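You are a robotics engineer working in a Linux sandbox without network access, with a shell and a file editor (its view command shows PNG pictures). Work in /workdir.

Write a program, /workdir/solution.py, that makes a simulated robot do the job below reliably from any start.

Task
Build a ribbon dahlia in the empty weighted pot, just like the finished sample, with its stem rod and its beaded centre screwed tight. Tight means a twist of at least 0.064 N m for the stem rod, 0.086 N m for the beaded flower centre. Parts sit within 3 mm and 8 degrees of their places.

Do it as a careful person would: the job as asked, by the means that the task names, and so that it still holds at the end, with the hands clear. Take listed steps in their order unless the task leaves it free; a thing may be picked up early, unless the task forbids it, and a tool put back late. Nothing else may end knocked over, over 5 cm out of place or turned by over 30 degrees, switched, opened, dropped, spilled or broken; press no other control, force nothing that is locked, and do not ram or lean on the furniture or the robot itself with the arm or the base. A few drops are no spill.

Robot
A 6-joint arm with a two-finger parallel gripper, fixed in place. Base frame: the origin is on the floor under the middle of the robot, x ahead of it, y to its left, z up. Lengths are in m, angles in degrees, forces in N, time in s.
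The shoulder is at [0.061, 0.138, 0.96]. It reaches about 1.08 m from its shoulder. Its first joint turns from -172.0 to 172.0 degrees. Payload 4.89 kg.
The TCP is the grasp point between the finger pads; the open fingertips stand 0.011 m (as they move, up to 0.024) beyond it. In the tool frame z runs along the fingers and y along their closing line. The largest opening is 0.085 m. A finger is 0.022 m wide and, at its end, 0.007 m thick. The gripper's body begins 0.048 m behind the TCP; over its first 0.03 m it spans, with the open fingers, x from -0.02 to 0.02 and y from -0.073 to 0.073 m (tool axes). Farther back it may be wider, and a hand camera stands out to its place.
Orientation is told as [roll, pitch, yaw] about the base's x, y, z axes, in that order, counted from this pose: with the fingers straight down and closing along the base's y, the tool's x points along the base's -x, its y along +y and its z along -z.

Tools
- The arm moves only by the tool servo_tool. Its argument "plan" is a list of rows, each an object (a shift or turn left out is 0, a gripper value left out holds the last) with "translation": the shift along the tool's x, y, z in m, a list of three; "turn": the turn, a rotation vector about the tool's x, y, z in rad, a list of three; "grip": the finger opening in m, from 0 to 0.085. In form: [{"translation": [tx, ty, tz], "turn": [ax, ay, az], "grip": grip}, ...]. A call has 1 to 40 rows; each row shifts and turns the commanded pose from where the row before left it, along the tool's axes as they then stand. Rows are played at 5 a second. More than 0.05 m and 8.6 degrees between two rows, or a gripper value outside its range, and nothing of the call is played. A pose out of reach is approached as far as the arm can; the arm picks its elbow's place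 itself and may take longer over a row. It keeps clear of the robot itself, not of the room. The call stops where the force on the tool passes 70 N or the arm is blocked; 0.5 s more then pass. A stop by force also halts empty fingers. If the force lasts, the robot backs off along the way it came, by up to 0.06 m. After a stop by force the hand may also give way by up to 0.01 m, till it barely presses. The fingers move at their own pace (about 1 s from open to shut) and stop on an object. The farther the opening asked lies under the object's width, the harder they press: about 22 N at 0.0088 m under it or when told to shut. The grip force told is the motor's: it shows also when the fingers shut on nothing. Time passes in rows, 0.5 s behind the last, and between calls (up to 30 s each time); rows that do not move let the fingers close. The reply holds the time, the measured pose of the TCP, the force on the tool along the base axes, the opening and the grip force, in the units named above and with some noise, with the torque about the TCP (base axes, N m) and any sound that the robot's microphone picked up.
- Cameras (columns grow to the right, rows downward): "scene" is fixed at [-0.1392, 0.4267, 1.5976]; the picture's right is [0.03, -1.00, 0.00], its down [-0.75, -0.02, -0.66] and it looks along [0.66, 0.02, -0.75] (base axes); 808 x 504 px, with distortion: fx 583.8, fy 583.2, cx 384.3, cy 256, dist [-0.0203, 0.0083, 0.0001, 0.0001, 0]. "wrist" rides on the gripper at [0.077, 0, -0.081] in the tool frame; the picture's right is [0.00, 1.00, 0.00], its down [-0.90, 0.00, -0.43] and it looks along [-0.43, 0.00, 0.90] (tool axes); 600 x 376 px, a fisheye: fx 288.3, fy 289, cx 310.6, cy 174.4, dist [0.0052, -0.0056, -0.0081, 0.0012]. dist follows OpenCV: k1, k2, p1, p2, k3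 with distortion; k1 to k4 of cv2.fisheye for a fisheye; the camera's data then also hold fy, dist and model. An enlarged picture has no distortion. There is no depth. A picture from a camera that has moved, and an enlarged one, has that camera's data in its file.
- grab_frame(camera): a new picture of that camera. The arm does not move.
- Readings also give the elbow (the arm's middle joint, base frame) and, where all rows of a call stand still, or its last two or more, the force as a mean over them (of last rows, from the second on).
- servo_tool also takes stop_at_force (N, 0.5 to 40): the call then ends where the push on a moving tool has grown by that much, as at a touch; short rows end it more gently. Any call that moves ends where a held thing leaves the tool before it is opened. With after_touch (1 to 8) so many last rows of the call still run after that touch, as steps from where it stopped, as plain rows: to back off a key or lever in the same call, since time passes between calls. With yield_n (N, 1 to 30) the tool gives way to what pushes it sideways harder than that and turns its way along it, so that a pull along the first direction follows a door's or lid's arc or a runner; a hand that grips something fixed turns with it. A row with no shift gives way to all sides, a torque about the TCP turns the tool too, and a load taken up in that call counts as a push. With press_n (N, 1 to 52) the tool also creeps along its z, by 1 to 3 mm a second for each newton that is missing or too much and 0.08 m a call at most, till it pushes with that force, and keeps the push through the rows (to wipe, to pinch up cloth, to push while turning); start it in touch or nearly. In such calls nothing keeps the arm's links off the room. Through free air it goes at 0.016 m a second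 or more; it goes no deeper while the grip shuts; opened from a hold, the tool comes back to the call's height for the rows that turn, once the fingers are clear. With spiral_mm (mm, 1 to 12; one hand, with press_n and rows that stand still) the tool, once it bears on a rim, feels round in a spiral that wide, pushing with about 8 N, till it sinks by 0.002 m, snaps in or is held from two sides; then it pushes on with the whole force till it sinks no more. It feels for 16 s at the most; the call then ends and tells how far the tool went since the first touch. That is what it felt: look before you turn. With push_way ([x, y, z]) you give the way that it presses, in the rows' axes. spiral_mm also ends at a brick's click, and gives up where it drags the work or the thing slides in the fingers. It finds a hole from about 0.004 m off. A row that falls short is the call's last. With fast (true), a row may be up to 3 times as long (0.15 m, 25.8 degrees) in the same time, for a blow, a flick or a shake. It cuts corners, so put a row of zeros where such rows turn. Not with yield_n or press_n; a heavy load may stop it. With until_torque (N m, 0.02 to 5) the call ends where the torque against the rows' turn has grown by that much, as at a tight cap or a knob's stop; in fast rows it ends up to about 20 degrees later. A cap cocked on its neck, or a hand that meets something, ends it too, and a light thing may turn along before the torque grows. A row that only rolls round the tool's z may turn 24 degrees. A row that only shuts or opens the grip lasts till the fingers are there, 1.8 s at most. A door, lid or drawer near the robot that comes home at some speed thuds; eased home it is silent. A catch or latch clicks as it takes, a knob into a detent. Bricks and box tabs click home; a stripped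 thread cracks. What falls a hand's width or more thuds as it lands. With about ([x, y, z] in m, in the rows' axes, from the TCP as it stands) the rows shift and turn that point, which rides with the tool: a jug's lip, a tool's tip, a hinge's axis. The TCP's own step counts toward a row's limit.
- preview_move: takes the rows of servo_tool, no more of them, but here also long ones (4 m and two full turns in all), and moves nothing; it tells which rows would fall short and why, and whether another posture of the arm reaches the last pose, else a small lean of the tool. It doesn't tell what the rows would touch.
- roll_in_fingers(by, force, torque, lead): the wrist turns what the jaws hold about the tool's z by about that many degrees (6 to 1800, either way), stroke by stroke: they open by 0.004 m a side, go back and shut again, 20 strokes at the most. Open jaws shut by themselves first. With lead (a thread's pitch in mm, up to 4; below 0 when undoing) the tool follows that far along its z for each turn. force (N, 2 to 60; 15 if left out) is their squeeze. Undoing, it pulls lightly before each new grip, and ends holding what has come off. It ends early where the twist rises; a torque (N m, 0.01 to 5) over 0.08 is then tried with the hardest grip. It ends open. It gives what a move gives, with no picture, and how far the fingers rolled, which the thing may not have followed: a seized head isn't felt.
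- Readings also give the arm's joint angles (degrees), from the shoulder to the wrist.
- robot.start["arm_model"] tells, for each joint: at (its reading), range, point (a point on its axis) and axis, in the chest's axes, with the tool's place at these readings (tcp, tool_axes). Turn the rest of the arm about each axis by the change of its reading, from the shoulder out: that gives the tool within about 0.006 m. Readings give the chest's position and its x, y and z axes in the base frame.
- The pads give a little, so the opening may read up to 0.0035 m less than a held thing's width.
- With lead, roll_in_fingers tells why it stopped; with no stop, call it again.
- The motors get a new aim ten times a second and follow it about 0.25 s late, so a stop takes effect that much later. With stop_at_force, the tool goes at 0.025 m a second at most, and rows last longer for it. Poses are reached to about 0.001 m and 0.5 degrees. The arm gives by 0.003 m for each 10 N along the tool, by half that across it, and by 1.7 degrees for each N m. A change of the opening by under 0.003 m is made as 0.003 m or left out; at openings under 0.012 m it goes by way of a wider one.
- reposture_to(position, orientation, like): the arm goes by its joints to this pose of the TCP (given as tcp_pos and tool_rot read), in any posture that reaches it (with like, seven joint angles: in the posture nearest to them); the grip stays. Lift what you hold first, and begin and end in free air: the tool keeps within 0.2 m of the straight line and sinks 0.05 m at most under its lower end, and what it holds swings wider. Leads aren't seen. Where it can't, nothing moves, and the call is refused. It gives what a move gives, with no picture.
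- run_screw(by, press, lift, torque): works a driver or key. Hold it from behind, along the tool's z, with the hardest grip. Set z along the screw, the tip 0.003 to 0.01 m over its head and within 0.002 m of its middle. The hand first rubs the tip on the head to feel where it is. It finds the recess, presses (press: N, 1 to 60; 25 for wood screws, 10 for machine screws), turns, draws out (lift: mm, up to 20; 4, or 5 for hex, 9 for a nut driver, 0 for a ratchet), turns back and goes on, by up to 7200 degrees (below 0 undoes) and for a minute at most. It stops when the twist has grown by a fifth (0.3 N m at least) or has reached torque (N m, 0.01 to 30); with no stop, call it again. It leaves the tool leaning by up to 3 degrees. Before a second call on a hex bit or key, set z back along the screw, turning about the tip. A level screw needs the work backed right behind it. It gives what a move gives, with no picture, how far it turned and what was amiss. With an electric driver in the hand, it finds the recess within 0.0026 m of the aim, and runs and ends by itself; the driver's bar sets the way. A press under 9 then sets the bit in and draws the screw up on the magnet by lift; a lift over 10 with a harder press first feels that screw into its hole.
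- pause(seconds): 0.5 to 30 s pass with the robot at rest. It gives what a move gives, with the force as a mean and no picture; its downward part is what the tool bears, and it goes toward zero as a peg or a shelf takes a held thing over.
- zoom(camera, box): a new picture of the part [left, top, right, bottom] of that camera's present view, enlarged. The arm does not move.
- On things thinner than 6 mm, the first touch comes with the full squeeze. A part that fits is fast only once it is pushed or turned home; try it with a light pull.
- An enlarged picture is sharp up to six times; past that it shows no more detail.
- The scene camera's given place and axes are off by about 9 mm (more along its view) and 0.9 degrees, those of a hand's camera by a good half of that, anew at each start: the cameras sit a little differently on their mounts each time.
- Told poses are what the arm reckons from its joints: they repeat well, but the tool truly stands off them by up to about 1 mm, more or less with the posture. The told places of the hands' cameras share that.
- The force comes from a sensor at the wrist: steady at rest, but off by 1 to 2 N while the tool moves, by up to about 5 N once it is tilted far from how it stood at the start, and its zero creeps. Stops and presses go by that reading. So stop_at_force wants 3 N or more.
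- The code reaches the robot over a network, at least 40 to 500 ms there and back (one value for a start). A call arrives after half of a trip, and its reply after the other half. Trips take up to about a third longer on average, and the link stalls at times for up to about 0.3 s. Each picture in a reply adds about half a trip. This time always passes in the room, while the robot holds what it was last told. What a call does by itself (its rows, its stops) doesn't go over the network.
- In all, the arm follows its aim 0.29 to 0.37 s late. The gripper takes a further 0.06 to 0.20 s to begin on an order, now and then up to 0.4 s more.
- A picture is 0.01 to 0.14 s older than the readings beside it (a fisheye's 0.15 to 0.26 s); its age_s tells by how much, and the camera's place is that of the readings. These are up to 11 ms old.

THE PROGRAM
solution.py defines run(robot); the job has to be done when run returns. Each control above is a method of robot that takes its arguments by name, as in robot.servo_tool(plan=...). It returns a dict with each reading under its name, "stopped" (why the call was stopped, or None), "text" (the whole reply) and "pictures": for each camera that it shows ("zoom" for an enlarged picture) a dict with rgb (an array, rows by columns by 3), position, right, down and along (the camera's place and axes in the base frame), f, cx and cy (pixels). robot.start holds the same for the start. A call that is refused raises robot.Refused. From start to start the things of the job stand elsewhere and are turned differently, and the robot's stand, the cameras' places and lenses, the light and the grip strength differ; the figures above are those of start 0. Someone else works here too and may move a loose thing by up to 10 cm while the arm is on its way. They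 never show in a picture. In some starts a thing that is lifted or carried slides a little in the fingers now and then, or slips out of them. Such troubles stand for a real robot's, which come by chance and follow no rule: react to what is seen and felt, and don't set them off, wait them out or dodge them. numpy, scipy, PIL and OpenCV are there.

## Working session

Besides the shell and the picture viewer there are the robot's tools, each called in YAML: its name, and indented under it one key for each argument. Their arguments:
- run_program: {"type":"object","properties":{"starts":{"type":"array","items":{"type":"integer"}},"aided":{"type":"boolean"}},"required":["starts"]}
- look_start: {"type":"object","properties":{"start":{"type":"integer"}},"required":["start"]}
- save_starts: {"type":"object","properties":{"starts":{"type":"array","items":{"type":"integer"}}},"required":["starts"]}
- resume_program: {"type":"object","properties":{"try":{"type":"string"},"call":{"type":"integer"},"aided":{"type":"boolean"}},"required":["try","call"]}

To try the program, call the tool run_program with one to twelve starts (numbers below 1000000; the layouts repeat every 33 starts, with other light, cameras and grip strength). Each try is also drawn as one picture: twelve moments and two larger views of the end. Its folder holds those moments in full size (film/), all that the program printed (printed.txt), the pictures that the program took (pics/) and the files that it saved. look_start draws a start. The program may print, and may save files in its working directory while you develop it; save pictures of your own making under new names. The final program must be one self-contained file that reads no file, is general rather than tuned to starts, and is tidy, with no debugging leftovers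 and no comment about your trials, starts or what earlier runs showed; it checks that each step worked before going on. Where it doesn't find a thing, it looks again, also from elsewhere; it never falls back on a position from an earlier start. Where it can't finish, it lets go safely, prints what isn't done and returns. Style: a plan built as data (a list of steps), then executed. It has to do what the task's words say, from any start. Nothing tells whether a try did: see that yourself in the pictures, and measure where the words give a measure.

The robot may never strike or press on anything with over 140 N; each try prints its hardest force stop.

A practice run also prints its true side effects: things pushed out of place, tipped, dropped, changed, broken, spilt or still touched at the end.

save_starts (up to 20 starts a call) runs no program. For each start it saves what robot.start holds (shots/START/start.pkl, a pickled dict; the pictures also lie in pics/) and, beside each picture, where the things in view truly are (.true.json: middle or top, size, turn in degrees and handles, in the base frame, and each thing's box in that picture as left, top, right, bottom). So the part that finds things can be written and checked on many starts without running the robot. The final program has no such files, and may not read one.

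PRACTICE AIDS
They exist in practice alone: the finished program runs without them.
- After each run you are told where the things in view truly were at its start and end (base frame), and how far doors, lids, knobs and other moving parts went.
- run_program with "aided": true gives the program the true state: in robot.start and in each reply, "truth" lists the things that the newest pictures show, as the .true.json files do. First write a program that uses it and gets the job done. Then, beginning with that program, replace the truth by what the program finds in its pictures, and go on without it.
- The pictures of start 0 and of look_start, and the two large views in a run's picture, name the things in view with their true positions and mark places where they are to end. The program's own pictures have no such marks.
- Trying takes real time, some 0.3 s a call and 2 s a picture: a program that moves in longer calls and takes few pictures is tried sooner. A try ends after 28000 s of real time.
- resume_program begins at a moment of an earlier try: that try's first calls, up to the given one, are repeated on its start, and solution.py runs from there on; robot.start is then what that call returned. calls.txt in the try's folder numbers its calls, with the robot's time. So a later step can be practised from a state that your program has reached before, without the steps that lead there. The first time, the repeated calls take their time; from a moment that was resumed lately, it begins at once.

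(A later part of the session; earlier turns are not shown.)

View /workdir/view/a.png

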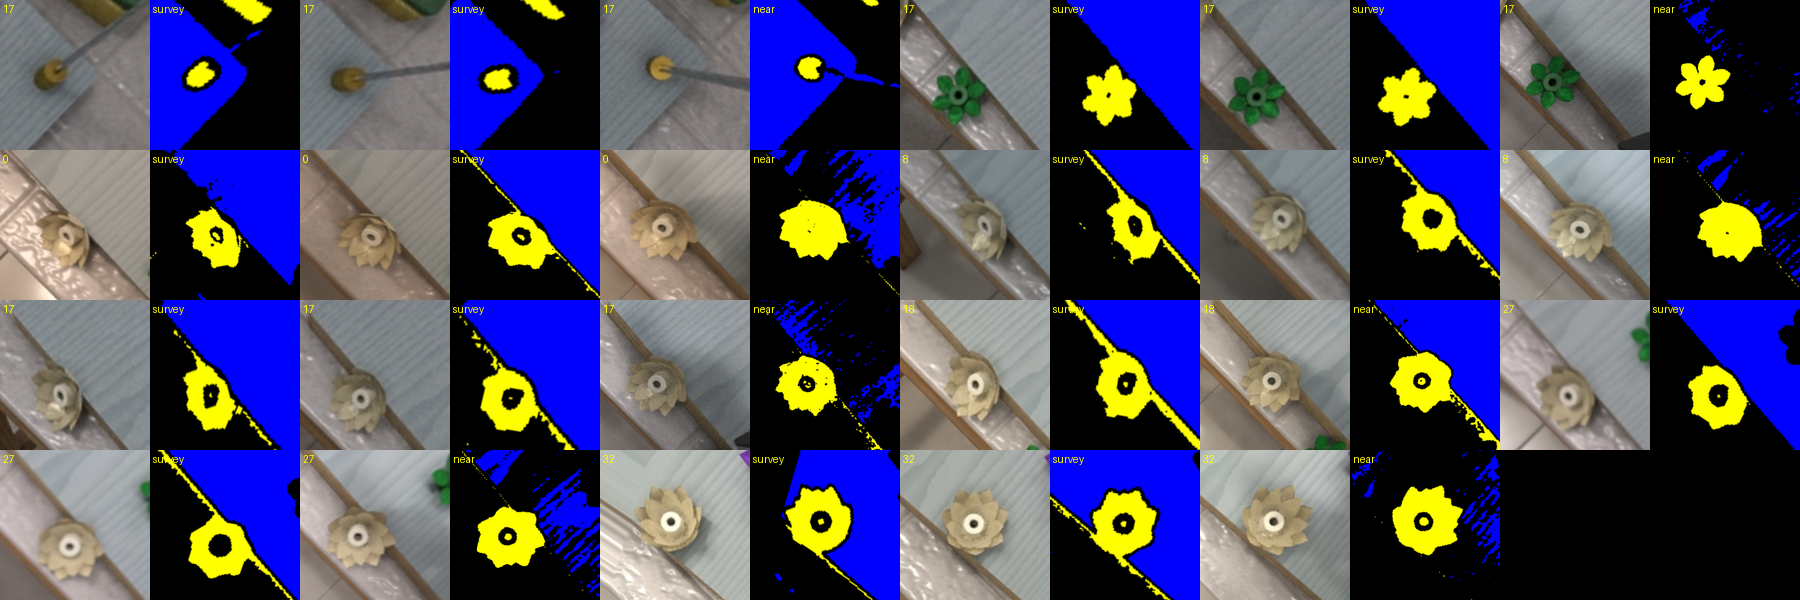

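```bash
cd /workdir && ls -la . src dev runs | head -100 && cat src/a_geometry.py src/b_arm.py
```

```text
.:
total 56
drwxr-xr-x  9 agent agent  4096 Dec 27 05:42 .
drwxr-xr-x 22 root  root   4096 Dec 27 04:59 ..
drwxr-xr-x  2 agent agent  4096 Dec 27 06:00 dev
drwxr-xr-x  2 agent agent  4096 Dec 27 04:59 pics
drwxr-xr-x 23 agent agent  4096 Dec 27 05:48 runs
drwxr-xr-x 42 agent agent  4096 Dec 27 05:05 shots
-rw-r--r--  1 agent agent 19112 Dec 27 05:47 solution.py
drwxr-xr-x  2 agent agent  4096 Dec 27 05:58 src
drwxr-xr-x  3 agent agent  4096 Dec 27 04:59 start0
drwxr-xr-x  2 agent agent  4096 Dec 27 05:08 view

dev:
total 68
drwxr-xr-x 2 agent agent 4096 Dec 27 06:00 .
drwxr-xr-x 9 agent agent 4096 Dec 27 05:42 ..
-rw-r--r-- 1 agent agent 3319 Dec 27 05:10 base0.py
-rw-r--r-- 1 agent agent  982 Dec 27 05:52 data.py
-rw-r--r-- 1 agent agent 2640 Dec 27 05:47 h_collect.py
-rw-r--r-- 1 agent agent  811 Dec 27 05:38 lay.py
-rw-r--r-- 1 agent agent 4150 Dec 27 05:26 m1.py
-rw-r--r-- 1 agent agent  613 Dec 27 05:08 mont.py
-rw-r--r-- 1 agent agent 1346 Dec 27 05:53 mounts.pkl
-rw-r--r-- 1 agent agent 1284 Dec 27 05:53 t_cal.py
-rw-r--r-- 1 agent agent 3026 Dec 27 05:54 t_dims.py
-rw-r--r-- 1 agent agent 1949 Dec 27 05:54 t_map.py
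-rw-r--r-- 1 agent agent  883 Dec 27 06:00 t_mask.py
-rw-r--r-- 1 agent agent 1474 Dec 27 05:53 t_parts.py
-rw-r--r-- 1 agent agent 1374 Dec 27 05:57 t_prof.py
-rw-r--r-- 1 agent agent 1164 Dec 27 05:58 t_spot.py

runs:
total 92
drwxr-xr-x 23 agent agent 4096 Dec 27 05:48 .
drwxr-xr-x  9 agent agent 4096 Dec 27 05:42 ..
drwxr-xr-x  3 agent agent 4096 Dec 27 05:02 002_start1
drwxr-xr-x  4 agent agent 4096 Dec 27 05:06 004_start0
drwxr-xr-x  4 agent agent 4096 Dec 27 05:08 005_start0
drwxr-xr-x  4 agent agent 4096 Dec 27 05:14 006_start0
drwxr-xr-x  4 agent agent 4096 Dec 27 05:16 007_start0
drwxr-xr-x  4 agent agent 4096 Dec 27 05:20 008_start0
drwxr-xr-x  4 agent agent 4096 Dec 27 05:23 009_start2
drwxr-xr-x  3 agent agent 4096 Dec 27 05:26 010_start2
drwxr-xr-x  4 agent agent 4096 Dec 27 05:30 011_start2
drwxr-xr-x  4 agent agent 4096 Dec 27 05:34 012_start2
drwxr-xr-x  4 agent agent 4096 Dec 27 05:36 013_start2
drwxr-xr-x  4 agent agent 4096 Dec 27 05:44 014_start17
drwxr-xr-x  4 agent agent 4096 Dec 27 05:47 015_start17
drwxr-xr-x  4 agent agent 4096 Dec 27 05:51 016_start0
drwxr-xr-x  4 agent agent 4096 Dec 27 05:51 016_start18
drwxr-xr-x  4 agent agent 4096 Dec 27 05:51 016_start22
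drwxr-xr-x  4 agent agent 4096 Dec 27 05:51 016_start27
drwxr-xr-x  4 agent agent 4096 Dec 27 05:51 016_start31
drwxr-xr-x  4 agent agent 4096 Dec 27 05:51 016_start32
drwxr-xr-x  4 agent agent 4096 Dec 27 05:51 016_start5
drwxr-xr-x  4 agent agent 4096 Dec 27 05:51 016_start8

src:
total 52
drwxr-xr-x 2 agent agent  4096 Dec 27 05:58 .
drwxr-xr-x 9 agent agent  4096 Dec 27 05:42 ..
-rw-r--r-- 1 agent agent  3378 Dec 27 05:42 a_geometry.py
-rw-r--r-- 1 agent agent  4634 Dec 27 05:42 b_arm.py
-rw-r--r-- 1 agent agent  3162 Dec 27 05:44 c_camera.py
-rw-r--r-- 1 agent agent 10370 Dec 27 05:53 d_outline.py
-rw-r--r-- 1 agent agent  3854 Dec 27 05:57 e_colour.py
-rw-r--r-- 1 agent agent  5298 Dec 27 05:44 f_travel.py
-rw-r--r-- 1 agent agent  3538 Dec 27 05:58 g_parts.py
"""Builds a ribbon dahlia in the empty pot, like the finished sample.

The hand camera maps the bench and finds each part by its colour and size. Close
pictures then give the place and the axis of the part's hub, on the bench and again
in the fingers. The job itself is the list PLAN at the end of this file.
Lengths are in m and angles in degrees.
"""
from dataclasses import dataclass, replace
from itertools import product

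import cv2
import numpy as np
from scipy import ndimage
from scipy.optimize import least_squares
from scipy.spatial.transform import Rotation

UP = np.array([0.0, 0.0, 1.0])
FINGERS_DOWN = np.diag([-1.0, 1.0, -1.0])


class Trouble(Exception):
    """A step did not work; the message says what was seen or felt."""


# --------------------------------------------------------------------------- geometry

def norm(v):
    return np.linalg.norm(v, axis=-1)


def unit(v):
    v = np.asarray(v, float)
    return v / np.maximum(norm(v), 1e-12)[..., None]


def level(v):
    return np.asarray(v, float) * [1.0, 1.0, 0.0]


def bearing_of(v):
    return np.degrees(np.arctan2(v[1], v[0]))


def toward(bearing):
    return np.array([np.cos(np.radians(bearing)), np.sin(np.radians(bearing)), 0.0])


def wrap(angle, period=360.0):
    return (angle + period / 2) % period - period / 2


def angle_between(a, b):
    return np.degrees(np.arccos(np.clip(unit(a) @ unit(b), -1.0, 1.0)))


def rotation(vector):
    return cv2.Rodrigues(np.array(vector, float))[0]


def turn(axis, angle):
    return rotation(unit(axis) * np.radians(angle))


def swing(a, b):
    """Rotation vector of the shortest turn from direction a to direction b."""
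    return unit(np.cross(a, b)) * np.radians(angle_between(a, b))


def across(axis):
    """Two unit vectors at right angles to the axis and to each other."""
    first = unit(np.cross(axis, np.eye(3)[np.argmin(np.abs(axis))]))
    return first, np.cross(axis, first)


def facing(yaw, lean=0.0):
    """Tool axes for fingers that point down and lean toward the bearing yaw."""
    return turn(UP, yaw) @ turn([0, 1, 0], -lean) @ FINGERS_DOWN


@dataclass(frozen=True, eq=False)
class Pose:
    """Place and axes of the tool."""
    p: np.ndarray
    R: np.ndarray

    def to_world(self, local):
        return self.p + np.asarray(local) @ self.R.T

    def to_local(self, world):
        return (np.asarray(world) - self.p) @ self.R

    def shifted(self, shift):
        return Pose(self.p + shift, self.R)

    def turned(self, point, angle):
        """This pose, turned about the upright line through a point."""
        spin = turn(UP, angle)
        return Pose(point + spin @ (self.p - point), spin @ self.R)


def placing(local, world, R):
    """The pose with axes R that brings a point of the tool frame to a place."""
    return Pose(np.asarray(world) - R @ local, R)


@dataclass(frozen=True, eq=False)
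class Placed:
    """Where a round thing is: the middle of its top, and the axis that points out of it."""
    top: np.ndarray
    axis: np.ndarray

    @property
    def tilt(self):
        return angle_between(self.axis, UP)

    def below(self, depth):
        return self.top - depth * self.axis

    def seen_from(self, pose):
        return Placed(pose.to_local(self.top), self.axis @ pose.R)

    def carried_to(self, pose):
        return Placed(pose.to_world(self.top), pose.R @ self.axis)


# --------------------------------------------------------------------------- the arm

SHOULDER = np.array([0.06, 0.0, 0.96])
SIDE_OFFSET, WRIST_OFFSET, WRIST_TO_TCP = 0.133, 0.1, 0.242
MAX_STRETCH, MAX_ROLL = 0.806, 160.0
FULL_OPENING, FINGER_HALF_WIDTH = 0.085, 0.011
CAMERA = np.array([0.077, 0.0, -0.081])


def heading(point):
    """Angle of the first joint when the wrist stands over a point."""
    flat = level(point - SHOULDER)
    return bearing_of(flat) - np.degrees(np.arcsin(min(1.0, SIDE_OFFSET / norm(flat))))


def wrist_joints(pose):
    """Middles of the three wrist joints, from the hand inward."""
    last = pose.p - WRIST_TO_TCP * pose.R[:, 2]
    left = toward(heading(last) + 90)
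    middle = last - WRIST_OFFSET * unit(np.cross(pose.R[:, 2], left))
    return last, middle, middle - SIDE_OFFSET * left


def lean_and_yaw(pose):
    """The tool's lean as a rotation vector, and its yaw, within half a turn of the arm's."""
    lean = swing(UP, -pose.R[:, 2])
    yaw = bearing_of((rotation(-lean) @ pose.R @ FINGERS_DOWN)[:, 0])
    arm = heading(pose.p - WRIST_TO_TCP * pose.R[:, 2])
    return lean, arm + wrap(yaw - arm)


def reachable(pose):
    last, middle, first = wrist_joints(pose)
    outward, hand = unit(last - middle), -pose.R[:, 0]
    return (0.25 < norm(first - SHOULDER) < MAX_STRETCH
            and angle_between(outward, hand) < MAX_ROLL
            and abs(pose.R[:, 2] @ unit(middle - first)) < 0.85)


def fingertip(opening):
    """How far the fingertips stand beyond the TCP at an opening."""
    return float(np.interp(opening, [0.0, 0.03, 0.05, 0.06, 0.07, 0.076, 0.085],
                           [0.024, 0.024, 0.0225, 0.021, 0.018, 0.016, 0.011]))


def line(start, end, step=0.045, angle=8.0):
    """Poses along the straight way from one pose to another, without the first."""
    (lean0, yaw0), (lean1, yaw1) = lean_and_yaw(start), lean_and_yaw(end)
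    turning = abs(yaw1 - yaw0) + np.degrees(norm(lean1 - lean0))
    count = max(1, int(np.ceil(max(norm(end.p - start.p) / step, turning / angle))))
    return [Pose(start.p + s * (end.p - start.p),
                 rotation(lean0 + s * (lean1 - lean0)) @ facing(yaw0 + s * (yaw1 - yaw0)))
            for s in np.arange(1, count + 1) / count]


class Arm:
    """Sends absolute poses as servo rows, and keeps the newest readings."""

    def __init__(self, robot):
        self.robot = robot
        self.read(robot.start)
        self.aim = self.pose
        self.opening = self.width

    def read(self, reply):
        axes = Rotation.from_euler("xyz", reply["tool_rot"], degrees=True).as_matrix()
        self.pose = Pose(np.array(reply["tcp_pos"], float), axes @ FINGERS_DOWN)
        self.force = np.array(reply["ft_force"], float)
        self.torque = np.array(reply["ft_torque"], float)
        self.width = reply["grip_width"]
        return reply

    def follow(self, steps, **limits):
        """Plays poses and finger openings in turn; returns why the arm stopped, or None."""
        rows = []
        for step in steps:
            if isinstance(step, Pose):
                shift = self.aim.to_local(step.p)
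                spin = Rotation.from_matrix(self.aim.R.T @ step.R).as_rotvec()
                rows.append({"translation": shift.tolist(), "turn": spin.tolist()})
                self.aim = step
            else:
                self.opening = float(step)
                rows.append({"grip": self.opening})
        for first in range(0, len(rows), 40):
            reply = self.read(self.robot.servo_tool(plan=rows[first:first + 40], **limits))
            if reply["stopped"]:
                self.aim = self.pose
                return reply["stopped"]
        return None

    def move(self, pose, step=0.045, **limits):
        return self.follow(line(self.aim, pose, step), **limits)

    def grip(self, opening):
        return self.follow([opening])

    def rest(self):
        """Stands still for a moment, which also gives a steady force reading."""
        return self.follow([self.aim] * 3)

    def settle(self, pose, point=(0.0, 0.0, 0.0)):
        """Goes to a nearby pose, and corrects until a point of the tool frame is in place."""
        goal = pose.to_world(point)
        stopped = self.move(pose, step=0.02)
        for _ in range(3):
            miss = goal - self.pose.to_world(point)
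            if stopped or np.abs(miss).max() < 0.00062:
                break
            self.aim = self.pose
            askew = angle_between(self.pose.R[:, 2], pose.R[:, 2]) > 0.45
            stopped = self.move(pose if askew else self.pose.shifted(miss))
        return stopped
```

```bash
cd /workdir && cat src/c_camera.py src/d_outline.py
```

```text
# --------------------------------------------------------------------------- pictures

class View:
    """A picture and its camera. A mount (shift and turn, tool axes) corrects the told camera."""

    def __init__(self, picture, tool=None, mount=None):
        self.picture, self.tool = picture, tool
        self.rgb = picture["rgb"]
        self.eye = np.array(picture["position"], float)
        self.axes = np.stack([picture["right"], picture["down"], picture["along"]], axis=1)
        self.focal = np.array([picture["f"], picture.get("fy", picture["f"])])
        self.middle = np.array([picture["cx"], picture["cy"]])
        if mount is not None:
            self.eye = self.eye + tool.R @ mount[:3]
            self.axes = rotation(tool.R @ mount[3:]) @ self.axes

    def pixels(self, points):
        local = (np.asarray(points) - self.eye) @ self.axes
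        flat, depth = local[..., :2], local[..., 2:]
        if self.picture.get("model") == "fisheye":
            radius = np.maximum(norm(flat), 1e-9)[..., None]
            angle = np.arctan2(radius, depth)
            bend = np.polyval([*self.picture["dist"][::-1], 1.0], angle ** 2)
            flat = flat / radius * angle * bend
        else:
            flat = flat / np.maximum(depth, 1e-6)
        return self.middle + self.focal * flat

    def ray(self, pixel):
        """Direction through a pixel of a picture without distortion."""
        return unit(self.axes @ [*((pixel - self.middle) / self.focal), 1.0])

    def scale(self, point):
        """Pixels per metre at a point."""
        return self.focal[0] / norm(point - self.eye)

    def inside(self, pixels):
        return np.all((pixels >= 1) & (pixels <= np.array(self.rgb.shape[1::-1]) - 2), axis=-1)


def sample(image, pixels):
    return cv2.remap(image, pixels.astype(np.float32), None, cv2.INTER_LINEAR,
                     borderMode=cv2.BORDER_REPLICATE)


class HandCamera:
    """Takes pictures with the wrist camera, corrected by its measured mount."""

    def __init__(self, robot, arm):
        self.robot, self.arm = robot, arm
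        self.mount = np.zeros(6)
        self.wide()

    def wide(self):
        reply = self.robot.grab_frame(camera="wrist")
        self.newest = View(reply["pictures"]["wrist"], self.arm.pose, self.mount)
        return self.newest

    def zoom(self, box):
        reply = self.robot.zoom(camera="wrist", box=[float(b) for b in box])
        return View(reply["pictures"]["zoom"], self.arm.pose, self.mount)

    def close_up(self, points, margin):
        """An enlarged picture that holds the points and a margin round them."""
        points = self.newest.tool.to_world(self.arm.pose.to_local(np.atleast_2d(points)))
        pixels = self.newest.pixels(points)
        size = np.array(self.newest.rgb.shape[1::-1])
        room = np.array([[margin * self.newest.scale(point)] for point in points])
        low, high = (pixels - room).min(axis=0), (pixels + room).max(axis=0)
        half = np.clip((high - low).max() / 2, 45, size[1] / 2)
        middle = np.clip((low + high) / 2, half, size - half)
        return self.zoom([*(middle - half), *(middle + half)])


# --------------------------------------------------------------------------- outlines

@dataclass(frozen=True)
class Shape:
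    """The edges that a round thing shows. Depths count down from its top."""
    rims: tuple = ()        # whole circles: radius, depth
    arcs: tuple = ()        # circles that show only toward the eye: radius, depth
    sides: tuple = ()       # cylinders: radius, depth from, depth to
    balls: tuple = ()       # radius, depth
    grain: float = 0.0004   # the finest detail that is matched


def outline(shape, placed, eye):
    """Points on the visible edges, as offsets from the top, and the edges' directions."""
    axis, sight = placed.axis, eye - placed.top
    aside = sight - (sight @ axis) * axis
    near = unit(aside + 1e-9 * across(axis)[0])
    left = np.cross(axis, near)
    offsets, directions = [], []

    def circle(middle, radius, first, second, half_turn):
        count = int(np.clip(radius * half_turn / shape.grain * 0.8, 8, 60))
        angle = half_turn * (2 * (np.arange(count)[:, None] + 0.5) / count - 1)
        offsets.append(middle + radius * (np.cos(angle) * first + np.sin(angle) * second))
        directions.append(np.cos(angle) * second - np.sin(angle) * first)

    for radius, depth in shape.rims:
        circle(-depth * axis, radius, near, left, np.pi)
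    for radius, depth in shape.arcs:
        circle(-depth * axis, radius, near, left, np.radians(65))
    for radius, start, end in shape.sides:
        seen = (end - start) * norm(aside) / norm(sight)
        count = int(min(30, 0.4 * seen / shape.grain))
        lead = min(0.9, radius / max(norm(aside), 1e-9))
        for side in (-1, 1):
            edge = radius * (lead * near + side * np.sqrt(1 - lead ** 2) * left)
            offsets.append(edge - np.linspace(start, end, count)[:, None] * axis)
            directions.append(np.tile(axis, (count, 1)))
    for radius, depth in shape.balls:
        line_of_sight = unit(sight + depth * axis)
        circle(-depth * axis, radius, np.cross(line_of_sight, left), left, np.radians(140))
    return np.vstack(offsets), np.vstack(directions)


def drawn(shape, placed, view):
    """The outline in a picture: offsets from the top, pixels and the edges' normals."""
    offsets, directions = outline(shape, placed, view.eye)
    pixels = view.pixels(placed.top + offsets)
    along = unit(view.pixels(placed.top + offsets + 1e-5 * directions) - pixels)
    return offsets, pixels, along[:, ::-1] * [1, -1]


def doubled(normals):
    """Directions with their angle doubled, so that opposite ones are alike."""
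    x, y = normals[..., 0], normals[..., 1]
    return np.stack([x * x - y * y, 2 * x * y], axis=-1)


class EdgeMap:
    """The edges of an enlarged picture, at the grain of a shape that stands at a point."""

    def __init__(self, view, shape, point):
        self.view, self.shape = view, shape
        self.grain = max(1.0, shape.grain * view.scale(point))
        tones = np.sqrt(view.rgb.astype(np.float32) / 255)
        self.smooth = cv2.GaussianBlur(tones, (0, 0), max(0.8, 0.35 * self.grain))
        small = cv2.resize(self.smooth, None, fx=1 / self.grain, fy=1 / self.grain,
                           interpolation=cv2.INTER_AREA)
        slope = np.stack([cv2.Sobel(small, cv2.CV_32F, *order) / 8 for order in ((1, 0), (0, 1))], -1)
        power = (slope ** 2).sum(axis=(2, 3))
        faint = 3 * np.quantile(power, 0.3) + 4e-5
        self.field = (doubled(slope).sum(axis=2) / (power + faint)[..., None]).astype(np.float32)

    def shrunk(self, pixels):
        return (pixels + 0.5) / self.grain - 0.5

    def support(self, placed):
        """How well the picture's edges run along the outline, from 0 to 1."""
        _, pixels, normals = drawn(self.shape, placed, self.view)
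        found = sample(self.field, self.shrunk(pixels)[None])[0]
        return float(np.mean((found * doubled(normals)).sum(axis=1) * self.view.inside(pixels)))

    def matches(self, guess, reach):
        """The best few shifts of a guess across the picture, as support and ray to the top."""
        _, pixels, normals = drawn(self.shape, guess, self.view)
        top = self.view.pixels(guess.top)
        spots = np.rint((pixels - top) / self.grain).astype(int)
        low = spots.min(axis=0)
        stencil = np.zeros((*(spots.max(axis=0) - low + 1)[::-1], 2), np.float32)
        np.add.at(stencil, tuple((spots - low).T[::-1]), doubled(normals) / len(spots))
        span = int(np.ceil(reach * self.view.scale(guess.top) / self.grain))
        middle = np.rint(self.shrunk(top))
        corner = middle + low - span
        window = cv2.warpAffine(self.field, np.array([[1, 0, -corner[0]], [0, 1, -corner[1]]]),
                                (stencil.shape[1] + 2 * span, stencil.shape[0] + 2 * span))
        scores = cv2.matchTemplate(window, stencil, cv2.TM_CCORR)
        found = []
        for _ in range(3):
            _, score, _, spot = cv2.minMaxLoc(scores)
            cv2.circle(scores, spot, 5, -1.0, -1)
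            found.append((score, self.view.ray((middle + spot - span + 0.5) * self.grain - 0.5)))
        return found

    def edges_near(self, placed, reach):
        """For outline points: their offsets, the nearest edge pixels, normals and weights."""
        offsets, pixels, normals = drawn(self.shape, placed, self.view)
        steps = np.linspace(-reach, reach, 25) * self.grain
        spots = pixels[:, None] + steps[:, None] * normals[:, None]
        half = 0.25 * self.grain * normals[:, None]
        strength = norm(sample(self.smooth, spots + half) - sample(self.smooth, spots - half))
        peaks = (strength[:, 1:-1] >= strength[:, :-2]) & (strength[:, 1:-1] > strength[:, 2:])
        nearness = np.exp(-1.5 * (steps[1:-1] / steps[-1]) ** 2)
        best = np.argmax(np.sqrt(strength[:, 1:-1]) * peaks * nearness, axis=1)
        rows = np.arange(len(pixels))
        before, at, after = (strength[rows, best + k] for k in range(3))
        fine = 0.5 * (after - before) / np.maximum(2 * at - before - after, 1e-6)
        shift = steps[best + 1] + np.clip(fine, -0.5, 0.5) * (steps[1] - steps[0])
        edges = pixels + shift[:, None] * normals
        weights = peaks[rows, best] * self.view.inside(edges) * at / (at + 0.01)
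        return offsets, edges, normals, weights


def meeting_point(eyes, rays):
    """The point nearest to some rays, and by how much the farthest one misses it."""
    planes = [np.eye(3) - np.outer(ray, ray) for ray in rays]
    point = np.linalg.solve(sum(planes), sum(plane @ eye for plane, eye in zip(planes, eyes)))
    return point, max(norm(plane @ (point - eye)) for plane, eye in zip(planes, eyes))


def fitted(maps, placed, belief):
    """Draws an outline onto the edges of the pictures. belief gives misfits to what is known."""
    for reach in (2.5, 1.8, 1.2, 1.0):
        found = [edge_map.edges_near(placed, reach) for edge_map in maps]
        sideways = np.array(across(placed.axis))

        def moved(x):
            spin = rotation(x[3:] @ sideways)
            return Placed(placed.top + x[:3], spin @ placed.axis), spin

        def misfits(x):
            trial, spin = moved(x)
            parts = [belief(trial)]
            for edge_map, (offsets, edges, normals, weights) in zip(maps, found):
                gap = ((edge_map.view.pixels(trial.top + offsets @ spin.T) - edges) * normals).sum(axis=1)
                gap = gap / (0.2 * reach * edge_map.grain)
                parts.append(weights * np.sign(gap) * np.sqrt(np.log1p(gap ** 2)))
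            return np.concatenate(parts)

        placed = moved(least_squares(misfits, np.zeros(5), x_scale=[1e-3] * 3 + [0.05] * 2,
                                     max_nfev=12).x)[0]
    return placed


def near_to(guess, shift, angle):
    """A belief that a thing lies within about a shift and an angle of a guess."""
    return lambda placed: np.concatenate([(placed.top - guess.top) / shift,
                                          (placed.axis - guess.axis) / np.radians(angle)])


def locate(views, shape, guesses, reach, belief=None):
    """Finds a shape within reach of one of some guesses; returns its place and its support."""
    maps = [EdgeMap(view, shape, guesses[0].top) for view in views]
    eyes = [view.eye for view in views]
    trials = []
    for guess in guesses:
        for found in product(*(edge_map.matches(guess, reach) for edge_map in maps)):
            scores, rays = zip(*found)
            if len(views) == 1:
                top, miss = eyes[0] + rays[0] * norm(guess.top - eyes[0]), 0.0
            else:
                top, miss = meeting_point(eyes, rays)
            if miss < 0.002 and norm(top - guess.top) < 2 * reach + 0.01:
                trials.append((np.mean(scores), Placed(top, guess.axis)))
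    results, tried = [(guesses[0], 0.0)], []
    for _, trial in sorted(trials, key=lambda entry: -entry[0]):
        if len(tried) < 4 and all(norm(trial.top - other.top) > 0.002
                                  or angle_between(trial.axis, other.axis) > 15 for other in tried):
            tried.append(trial)
            placed = fitted(maps, trial, belief or near_to(trial, 0.01, 15))
            results.append((placed, float(np.mean([edge_map.support(placed) for edge_map in maps]))))
    return max(results, key=lambda entry: entry[1])


def axes_round(axis, spread, step):
    """Directions about a step apart, within an angle of an axis, the nearest first."""
    first = across(axis)[0]
    axes = [axis]
    for tilt in np.arange(step, spread + 1e-6, step):
        count = int(np.ceil(360 * np.sin(np.radians(tilt)) / step))
        axes += [turn(axis, 360 * k / count) @ turn(first, tilt) @ axis for k in range(count)]
    return axes


def measured_mount(sightings, start):
    """The camera's mount and a point's place, from pictures and the point's pixel in each."""
    def misfits(x):
        gaps = [x[3:6] / 0.02, x[6:] / 0.03]
        for view, pixel in sightings:
            corrected = View(view.picture, view.tool, x[3:])
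            gaps.append((corrected.pixels(x[:3]) - pixel) / (0.0003 * corrected.scale(x[:3])))
        return np.concatenate(gaps)

    fit = least_squares(misfits, np.concatenate([start, np.zeros(6)]), x_scale=0.001, loss="soft_l1")
    return fit.x[3:], fit.x[:3], 0.0003 * float(np.sqrt(np.mean(fit.fun[6:] ** 2)))
```

```bash
cd /workdir && cat src/e_colour.py src/f_travel.py src/g_parts.py
```

```text
# --------------------------------------------------------------------------- colours

# Hue from and to, then saturation from and to, in a picture whose grey is balanced.
COLOURS = {"green": (100, 155, 0.22, 1.0), "purple": (250, 295, 0.35, 1.0),
           "pink": (320, 355, 0.2, 0.62), "beige": (37, 60, 0.15, 0.42),
           "yellow": (38, 58, 0.44, 1.0), "clay": (6, 25, 0.25, 0.62),
           "board": (175, 220, 0.07, 0.3), "any": (0, 360, 0.2, 1.0)}
BANDS = 0.001 * np.array([0, 5, 9, 13, 18, 24, 31, 39, 47, 56, 66, 76])
CELL = 0.0015


class ColourMap:
    """Tells which colour a picture shows at places in the room."""

    def __init__(self, view):
        self.view = view
        some = view.rgb.reshape(-1, 3)[::7].astype(np.float32)
        darkest = some.min(axis=1)
        grey = some[(darkest >= np.quantile(darkest, 0.6)) & (darkest <= np.quantile(darkest, 0.9))]
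        balanced = cv2.GaussianBlur(view.rgb.astype(np.float32), (0, 0), 0.8) / np.median(grey, axis=0)
        self.hsv = cv2.cvtColor(balanced, cv2.COLOR_RGB2HSV)

    def shows(self, colour, points):
        """For a grid of points: how far each has the colour, and whether it is in the picture."""
        hue, saturation, value = np.moveaxis(self.hsv, 2, 0)
        first, last, pale, strong = COLOURS[colour]
        mask = ((hue >= first) & (hue <= last) & (saturation >= pale) & (saturation <= strong)
                & (value > 0.16))
        pixels = self.view.pixels(points)
        seen = self.view.inside(pixels).astype(np.float32)
        return sample(mask.astype(np.float32), pixels) * seen, seen

    def bands(self, colour, placed):
        """The colour's share in each ring-shaped band round a thing's axis."""
        first, second = across(placed.axis)
        angle = np.linspace(0, 2 * np.pi, 120, endpoint=False)[:, None]
        radii = np.linspace(BANDS[:-1], BANDS[1:], 9)[1::2].T.reshape(-1, 1, 1)
        mask, seen = self.shows(colour, placed.top + radii * (np.cos(angle) * first + np.sin(angle) * second))
        return mask.reshape(len(BANDS) - 1, -1).sum(axis=1) / (seen.reshape(len(BANDS) - 1, -1).sum(axis=1) + 1)

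    def spots(self, colour, shares, middle, span):
        """Places on the level of a point, near it, where the bands have about these shares."""
        steps = np.arange(-span, span, CELL)
        grid = middle + np.stack([*np.meshgrid(steps, steps), np.zeros((len(steps),) * 2)], axis=-1)
        mask, seen = self.shows(colour, grid)
        misfit = np.zeros_like(mask)
        for share, inner, outer in zip(shares, BANDS, BANDS[1:]):
            cells = np.arange(-int(outer / CELL), int(outer / CELL) + 1) * CELL
            radius = np.hypot(*np.meshgrid(cells, cells))
            band = ((radius >= inner) & (radius < outer)).astype(np.float32)
            band /= band.sum()
            found = cv2.filter2D(mask, -1, band, borderType=cv2.BORDER_CONSTANT)
            visible = cv2.filter2D(seen, -1, band, borderType=cv2.BORDER_CONSTANT)
            misfit += (found / np.maximum(visible, 0.5) - share) ** 2 + 0.03 * (1 - visible)
        misfit = np.sqrt(np.maximum(misfit, 0) / np.sum(np.square(shares)))
        best = (misfit == ndimage.minimum_filter(misfit, 15)) & (misfit < 0.6)
        return [(float(misfit[cell]), grid[cell]) for cell in zip(*np.nonzero(best))]

    def long_way(self, colour, placed, length):
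        """The direction across a thing's axis in which its colour reaches farthest."""
        first, second = across(placed.axis)
        angle = np.radians(np.arange(180))
        ways = np.cos(angle)[:, None] * first + np.sin(angle)[:, None] * second
        mask, _ = self.shows(colour, placed.top + np.linspace(-length, length, 60)[:, None, None] * ways)
        reach = ndimage.gaussian_filter1d(mask.sum(axis=0), 8, mode="wrap")
        return ways[np.argmax(reach)]


# --------------------------------------------------------------------------- keeping clear

def body_balls(pose, opening):
    """Balls (middles and radii) that cover the hand, its camera and the wrist."""
    half = opening / 2
    balls = [(0, 0, -0.07, 0.035), (0, 0, -0.11, 0.044), (0, 0, -0.17, 0.045),
             (CAMERA[0], 0, CAMERA[2] - 0.012, 0.028)]
    for side in (-1, 1):
        balls += [(0, side * (half + 0.002), fingertip(opening) - 0.012, 0.012),
                  (0, side * (half + 0.012), -0.02, 0.018),
                  (0, side * (0.043 + 0.12 * opening), -0.055, 0.021)]
    balls = np.array(balls)
    last, middle, first = wrist_joints(pose)
    wrist = [last, middle, (middle + first) / 2, first, first + 0.2 * (first - middle),
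             first + 0.08 * unit(SHOULDER - first), first + 0.16 * unit(SHOULDER - first)]
    return (np.vstack([pose.to_world(balls[:, :3]), wrist]),
            np.concatenate([balls[:, 3], [0.046] * len(wrist)]))


class Space:
    """What stands on the bench, as upright cylinders, and ways between them."""

    def __init__(self, arm, floor):
        self.arm, self.floor = arm, floor
        self.things = {}
        self.load = np.zeros((0, 3))

    def put(self, name, point, radius, top, bottom=0.0):
        self.things[name] = (point[0], point[1], radius, bottom, top)

    def clearance(self, pose, opening, but=(), load=None):
        middles, radii = body_balls(pose, opening)
        load = self.load if load is None else load
        middles = np.vstack([middles, pose.to_world(load)])
        radii = np.concatenate([radii, np.zeros(len(load))])
        gaps = middles[:, 2] - (-np.inf if "floor" in but else self.floor)
        for name, (x, y, radius, bottom, top) in self.things.items():
            if name not in but:
                aside = np.maximum(np.hypot(middles[:, 0] - x, middles[:, 1] - y) - radius, 0)
                above = np.maximum(np.maximum(middles[:, 2] - top, bottom - middles[:, 2]), 0)
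                gaps = np.minimum(gaps, np.hypot(aside, above))
        return float((gaps - radii).min())

    def best(self, choices, opening, room=0.012):
        """The first of some poses that the arm reaches with room to spare."""
        for pose in choices:
            if reachable(pose) and self.clearance(pose, opening) > room:
                return pose
        raise Trouble("the arm cannot get there")

    def shortfall(self, way, opening):
        """By how much a way comes nearer to things than it should."""
        ends = [(pose.p, min(self.clearance(pose, opening), 0.025)) for pose in (way[0], way[-1])]
        worst = 0.0
        for start, end in zip(way, way[1:]):
            for pose in line(start, end, step=0.015, angle=10.0)[:-1]:
                if not reachable(pose):
                    return np.inf
                wanted = min([0.025] + [gap - 0.003 + 0.15 * norm(pose.p - p) for p, gap in ends])
                worst = max(worst, wanted - self.clearance(pose, opening))
        return worst

    def ways(self, start, goal):
        """Ways from one pose to another, the shortest first."""
        def raised(pose, height, inward):
            back = -unit(level(pose.p - SHOULDER))
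            via = Pose(level(pose.p) + max(height, pose.p[2]) * UP + inward * back, pose.R)
            for _ in range(30):
                if reachable(via):
                    break
                via = via.shifted(0.01 * back)
            return via

        ways = [[start, goal]]
        low, high = sorted((start.p[2], goal.p[2]))
        heights = [low + 0.05, high, high + 0.04, high + 0.1, self.floor + 0.3, self.floor + 0.4]
        for height, inward in product(heights, (0.0, 0.08, 0.2)):
            first, second = raised(start, height, inward), raised(goal, height, inward)
            middle = line(first, second, step=0.01)
            middle = middle[len(middle) // 2]
            ways += [[start, first, goal], [start, second, goal], [start, middle, goal],
                     [start, first, second, goal]]
        return sorted(ways, key=lambda way: sum(norm(b.p - a.p) for a, b in zip(way, way[1:])))

    def travel(self, goal, opening=None, step=0.04):
        """Goes to a pose by the shortest way that keeps clear; returns why it stopped, or None."""
        arm = self.arm
        widest = arm.width if opening is None else max(arm.width, opening)
        tried = []
        for way in self.ways(arm.aim, goal):
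            tried.append((self.shortfall(way, widest), way))
            if tried[-1][0] <= 0:
                break
        short, way = min(tried, key=lambda entry: entry[0])
        if short > 0.015:
            raise Trouble("no clear way leads there")
        steps = [] if opening is None or opening == arm.opening else [opening]
        for start, end in zip(way, way[1:]):
            steps += line(start, end, step)
        return arm.follow(steps + [goal, goal])


def viewpoints(target, distance, turned=0.0):
    """Poses that have the target ahead of the fingers, the most upright first."""
    outward = heading(target)
    for lean, more in product((0, 5, 10, 15, 20, 26, 32), (0.0, 0.03)):
        R = turn(toward(outward + 90), -lean) @ facing(outward + turned)
        yield placing([0, 0, distance + more], target, R)


# --------------------------------------------------------------------------- the parts

@dataclass(frozen=True)
class Kind:
    """A kind of part: how it looks and how the fingers take it."""
    name: str
    colour: str
    shares: tuple      # of its colour, in the BANDS round its axis
    shape: Shape
    height: float      # of its hub
    radius: float      # over its petals or leaves
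    widths: tuple      # least and greatest finger opening when it is held
    depth: float       # how far under its top the fingertips may come

    @property
    def opening(self):
        return min(FULL_OPENING, self.widths[1] + (0.006 if self.widths[1] < 0.02 else 0.011))

    def bulk(self, placed):
        """Points round the room that the part takes up."""
        first, second = across(placed.axis)
        rim = [self.radius * (np.cos(a) * first + np.sin(a) * second) for a in np.arange(12) * np.pi / 6]
        depths = np.linspace(0, self.height, 2 + int(self.height / 0.03))
        return np.array([placed.below(depth) + offset for depth in depths for offset in rim])


def hub(radius, shown):
    """A tube whose outside shows down to some depth."""
    return Shape(rims=((radius, 0.0002), (0.00322, 0.0007)), arcs=((radius, shown),),
                 sides=((radius, 0.002, shown - 0.001),))


def ring(name, colour, outer_shares, radius, widths, depth):
    return Kind(f"{name} petal ring", colour, (0, 0.2, 0.75, 1, *outer_shares), hub(0.00798, 0.0107),
                0.013, radius, widths, depth)


BENCH_GUESS, BOARD = 0.76, 0.018
POT_RADIUS, POT_HEIGHT, POT_SHARES = 0.053, 0.052, (0, 0, 0, 0, 0, 0, 0, 0.03, 0.68, 0.17, 0.02)
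INSERT = Shape(rims=((0.008, 0.0), (0.004, 0.0)))
FLOWER_RADIUS, FLOWER_HEIGHT = 0.068, 0.198
PITCH, THREAD = 0.001, 0.006
ROD_RADIUS, ROD_STANDS, FOOT_DEPTH, FOOT_HEIGHT = 0.003, 0.176, 0.162, 0.014
ROD_FOOT = Shape(rims=((0.0093, FOOT_DEPTH),), arcs=((0.0093, ROD_STANDS),),
                 sides=((0.0093, FOOT_DEPTH + 0.002, ROD_STANDS), (ROD_RADIUS, 0.12, 0.15)), grain=0.0007)
ROD_TIP = Shape(rims=((0.0019, 0.0),), arcs=((ROD_RADIUS, 0.0083),),
                sides=((ROD_RADIUS, 0.001, 0.012), (ROD_RADIUS, 0.012, 0.026)), grain=0.0003)

ROD = Kind("stem rod", "yellow", (1, 0.75, 0.22, 0, 0, 0), ROD_FOOT, 0.184, 0.0095, (0.003, 0.009), 0.036)
SLEEVE = Kind("stem sleeve", "green", (0.93, 0.7, 0.2, 0.02, 0, 0), hub(0.00646, 0.0216),
              0.022, 0.0065, (0.0095, 0.0155), 0.014)
COLLAR = Kind("leaf collar", "green", (0.9, 0.87, 0.5, 0.38, 0.34, 0.29, 0.22, 0.16),
              hub(0.00696, 0.0136), 0.014, 0.052, (0.0105, 0.0165), 0.008)
CALYX = Kind("calyx", "green", (0.85, 1, 1, 0.9, 0.45, 0.02, 0),
             Shape(rims=((0.00796, 0.0002), (0.00322, 0.0007))), 0.015, 0.024, (0.036, 0.05), 0.0115)
LARGEST = ring("largest", "purple", (1, 1, 1, 1, 0.8, 0.22, 0), 0.066, (0.0125, 0.0175), 0.0085)
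LARGE = ring("large", "purple", (1, 1, 1, 0.95, 0.37, 0.01, 0), 0.057, (0.0125, 0.0175), 0.0075)
MEDIUM = ring("medium", "pink", (1, 1, 0.98, 0.48, 0.03, 0), 0.047, (0.0125, 0.0175), 0.0062)
SMALL = ring("small", "pink", (1, 0.99, 0.45, 0.03, 0), 0.038, (0.062, 0.079), 0.009)
SMALLEST = ring("smallest", "beige", (0.78, 0.18, 0.02, 0.02), 0.0265, (0.045, 0.056), 0.009)
CENTRE = Kind("beaded centre", "yellow", (1, 1, 0.82, 0.12, 0, 0),
              Shape(balls=((0.0121, 0.0115),), arcs=((0.009, 0.028),), grain=0.0009),
              0.028, 0.0125, (0.02, 0.027), 0.019)
KINDS = (ROD, SLEEVE, COLLAR, CALYX, LARGEST, LARGE, MEDIUM, SMALL, SMALLEST, CENTRE)
```

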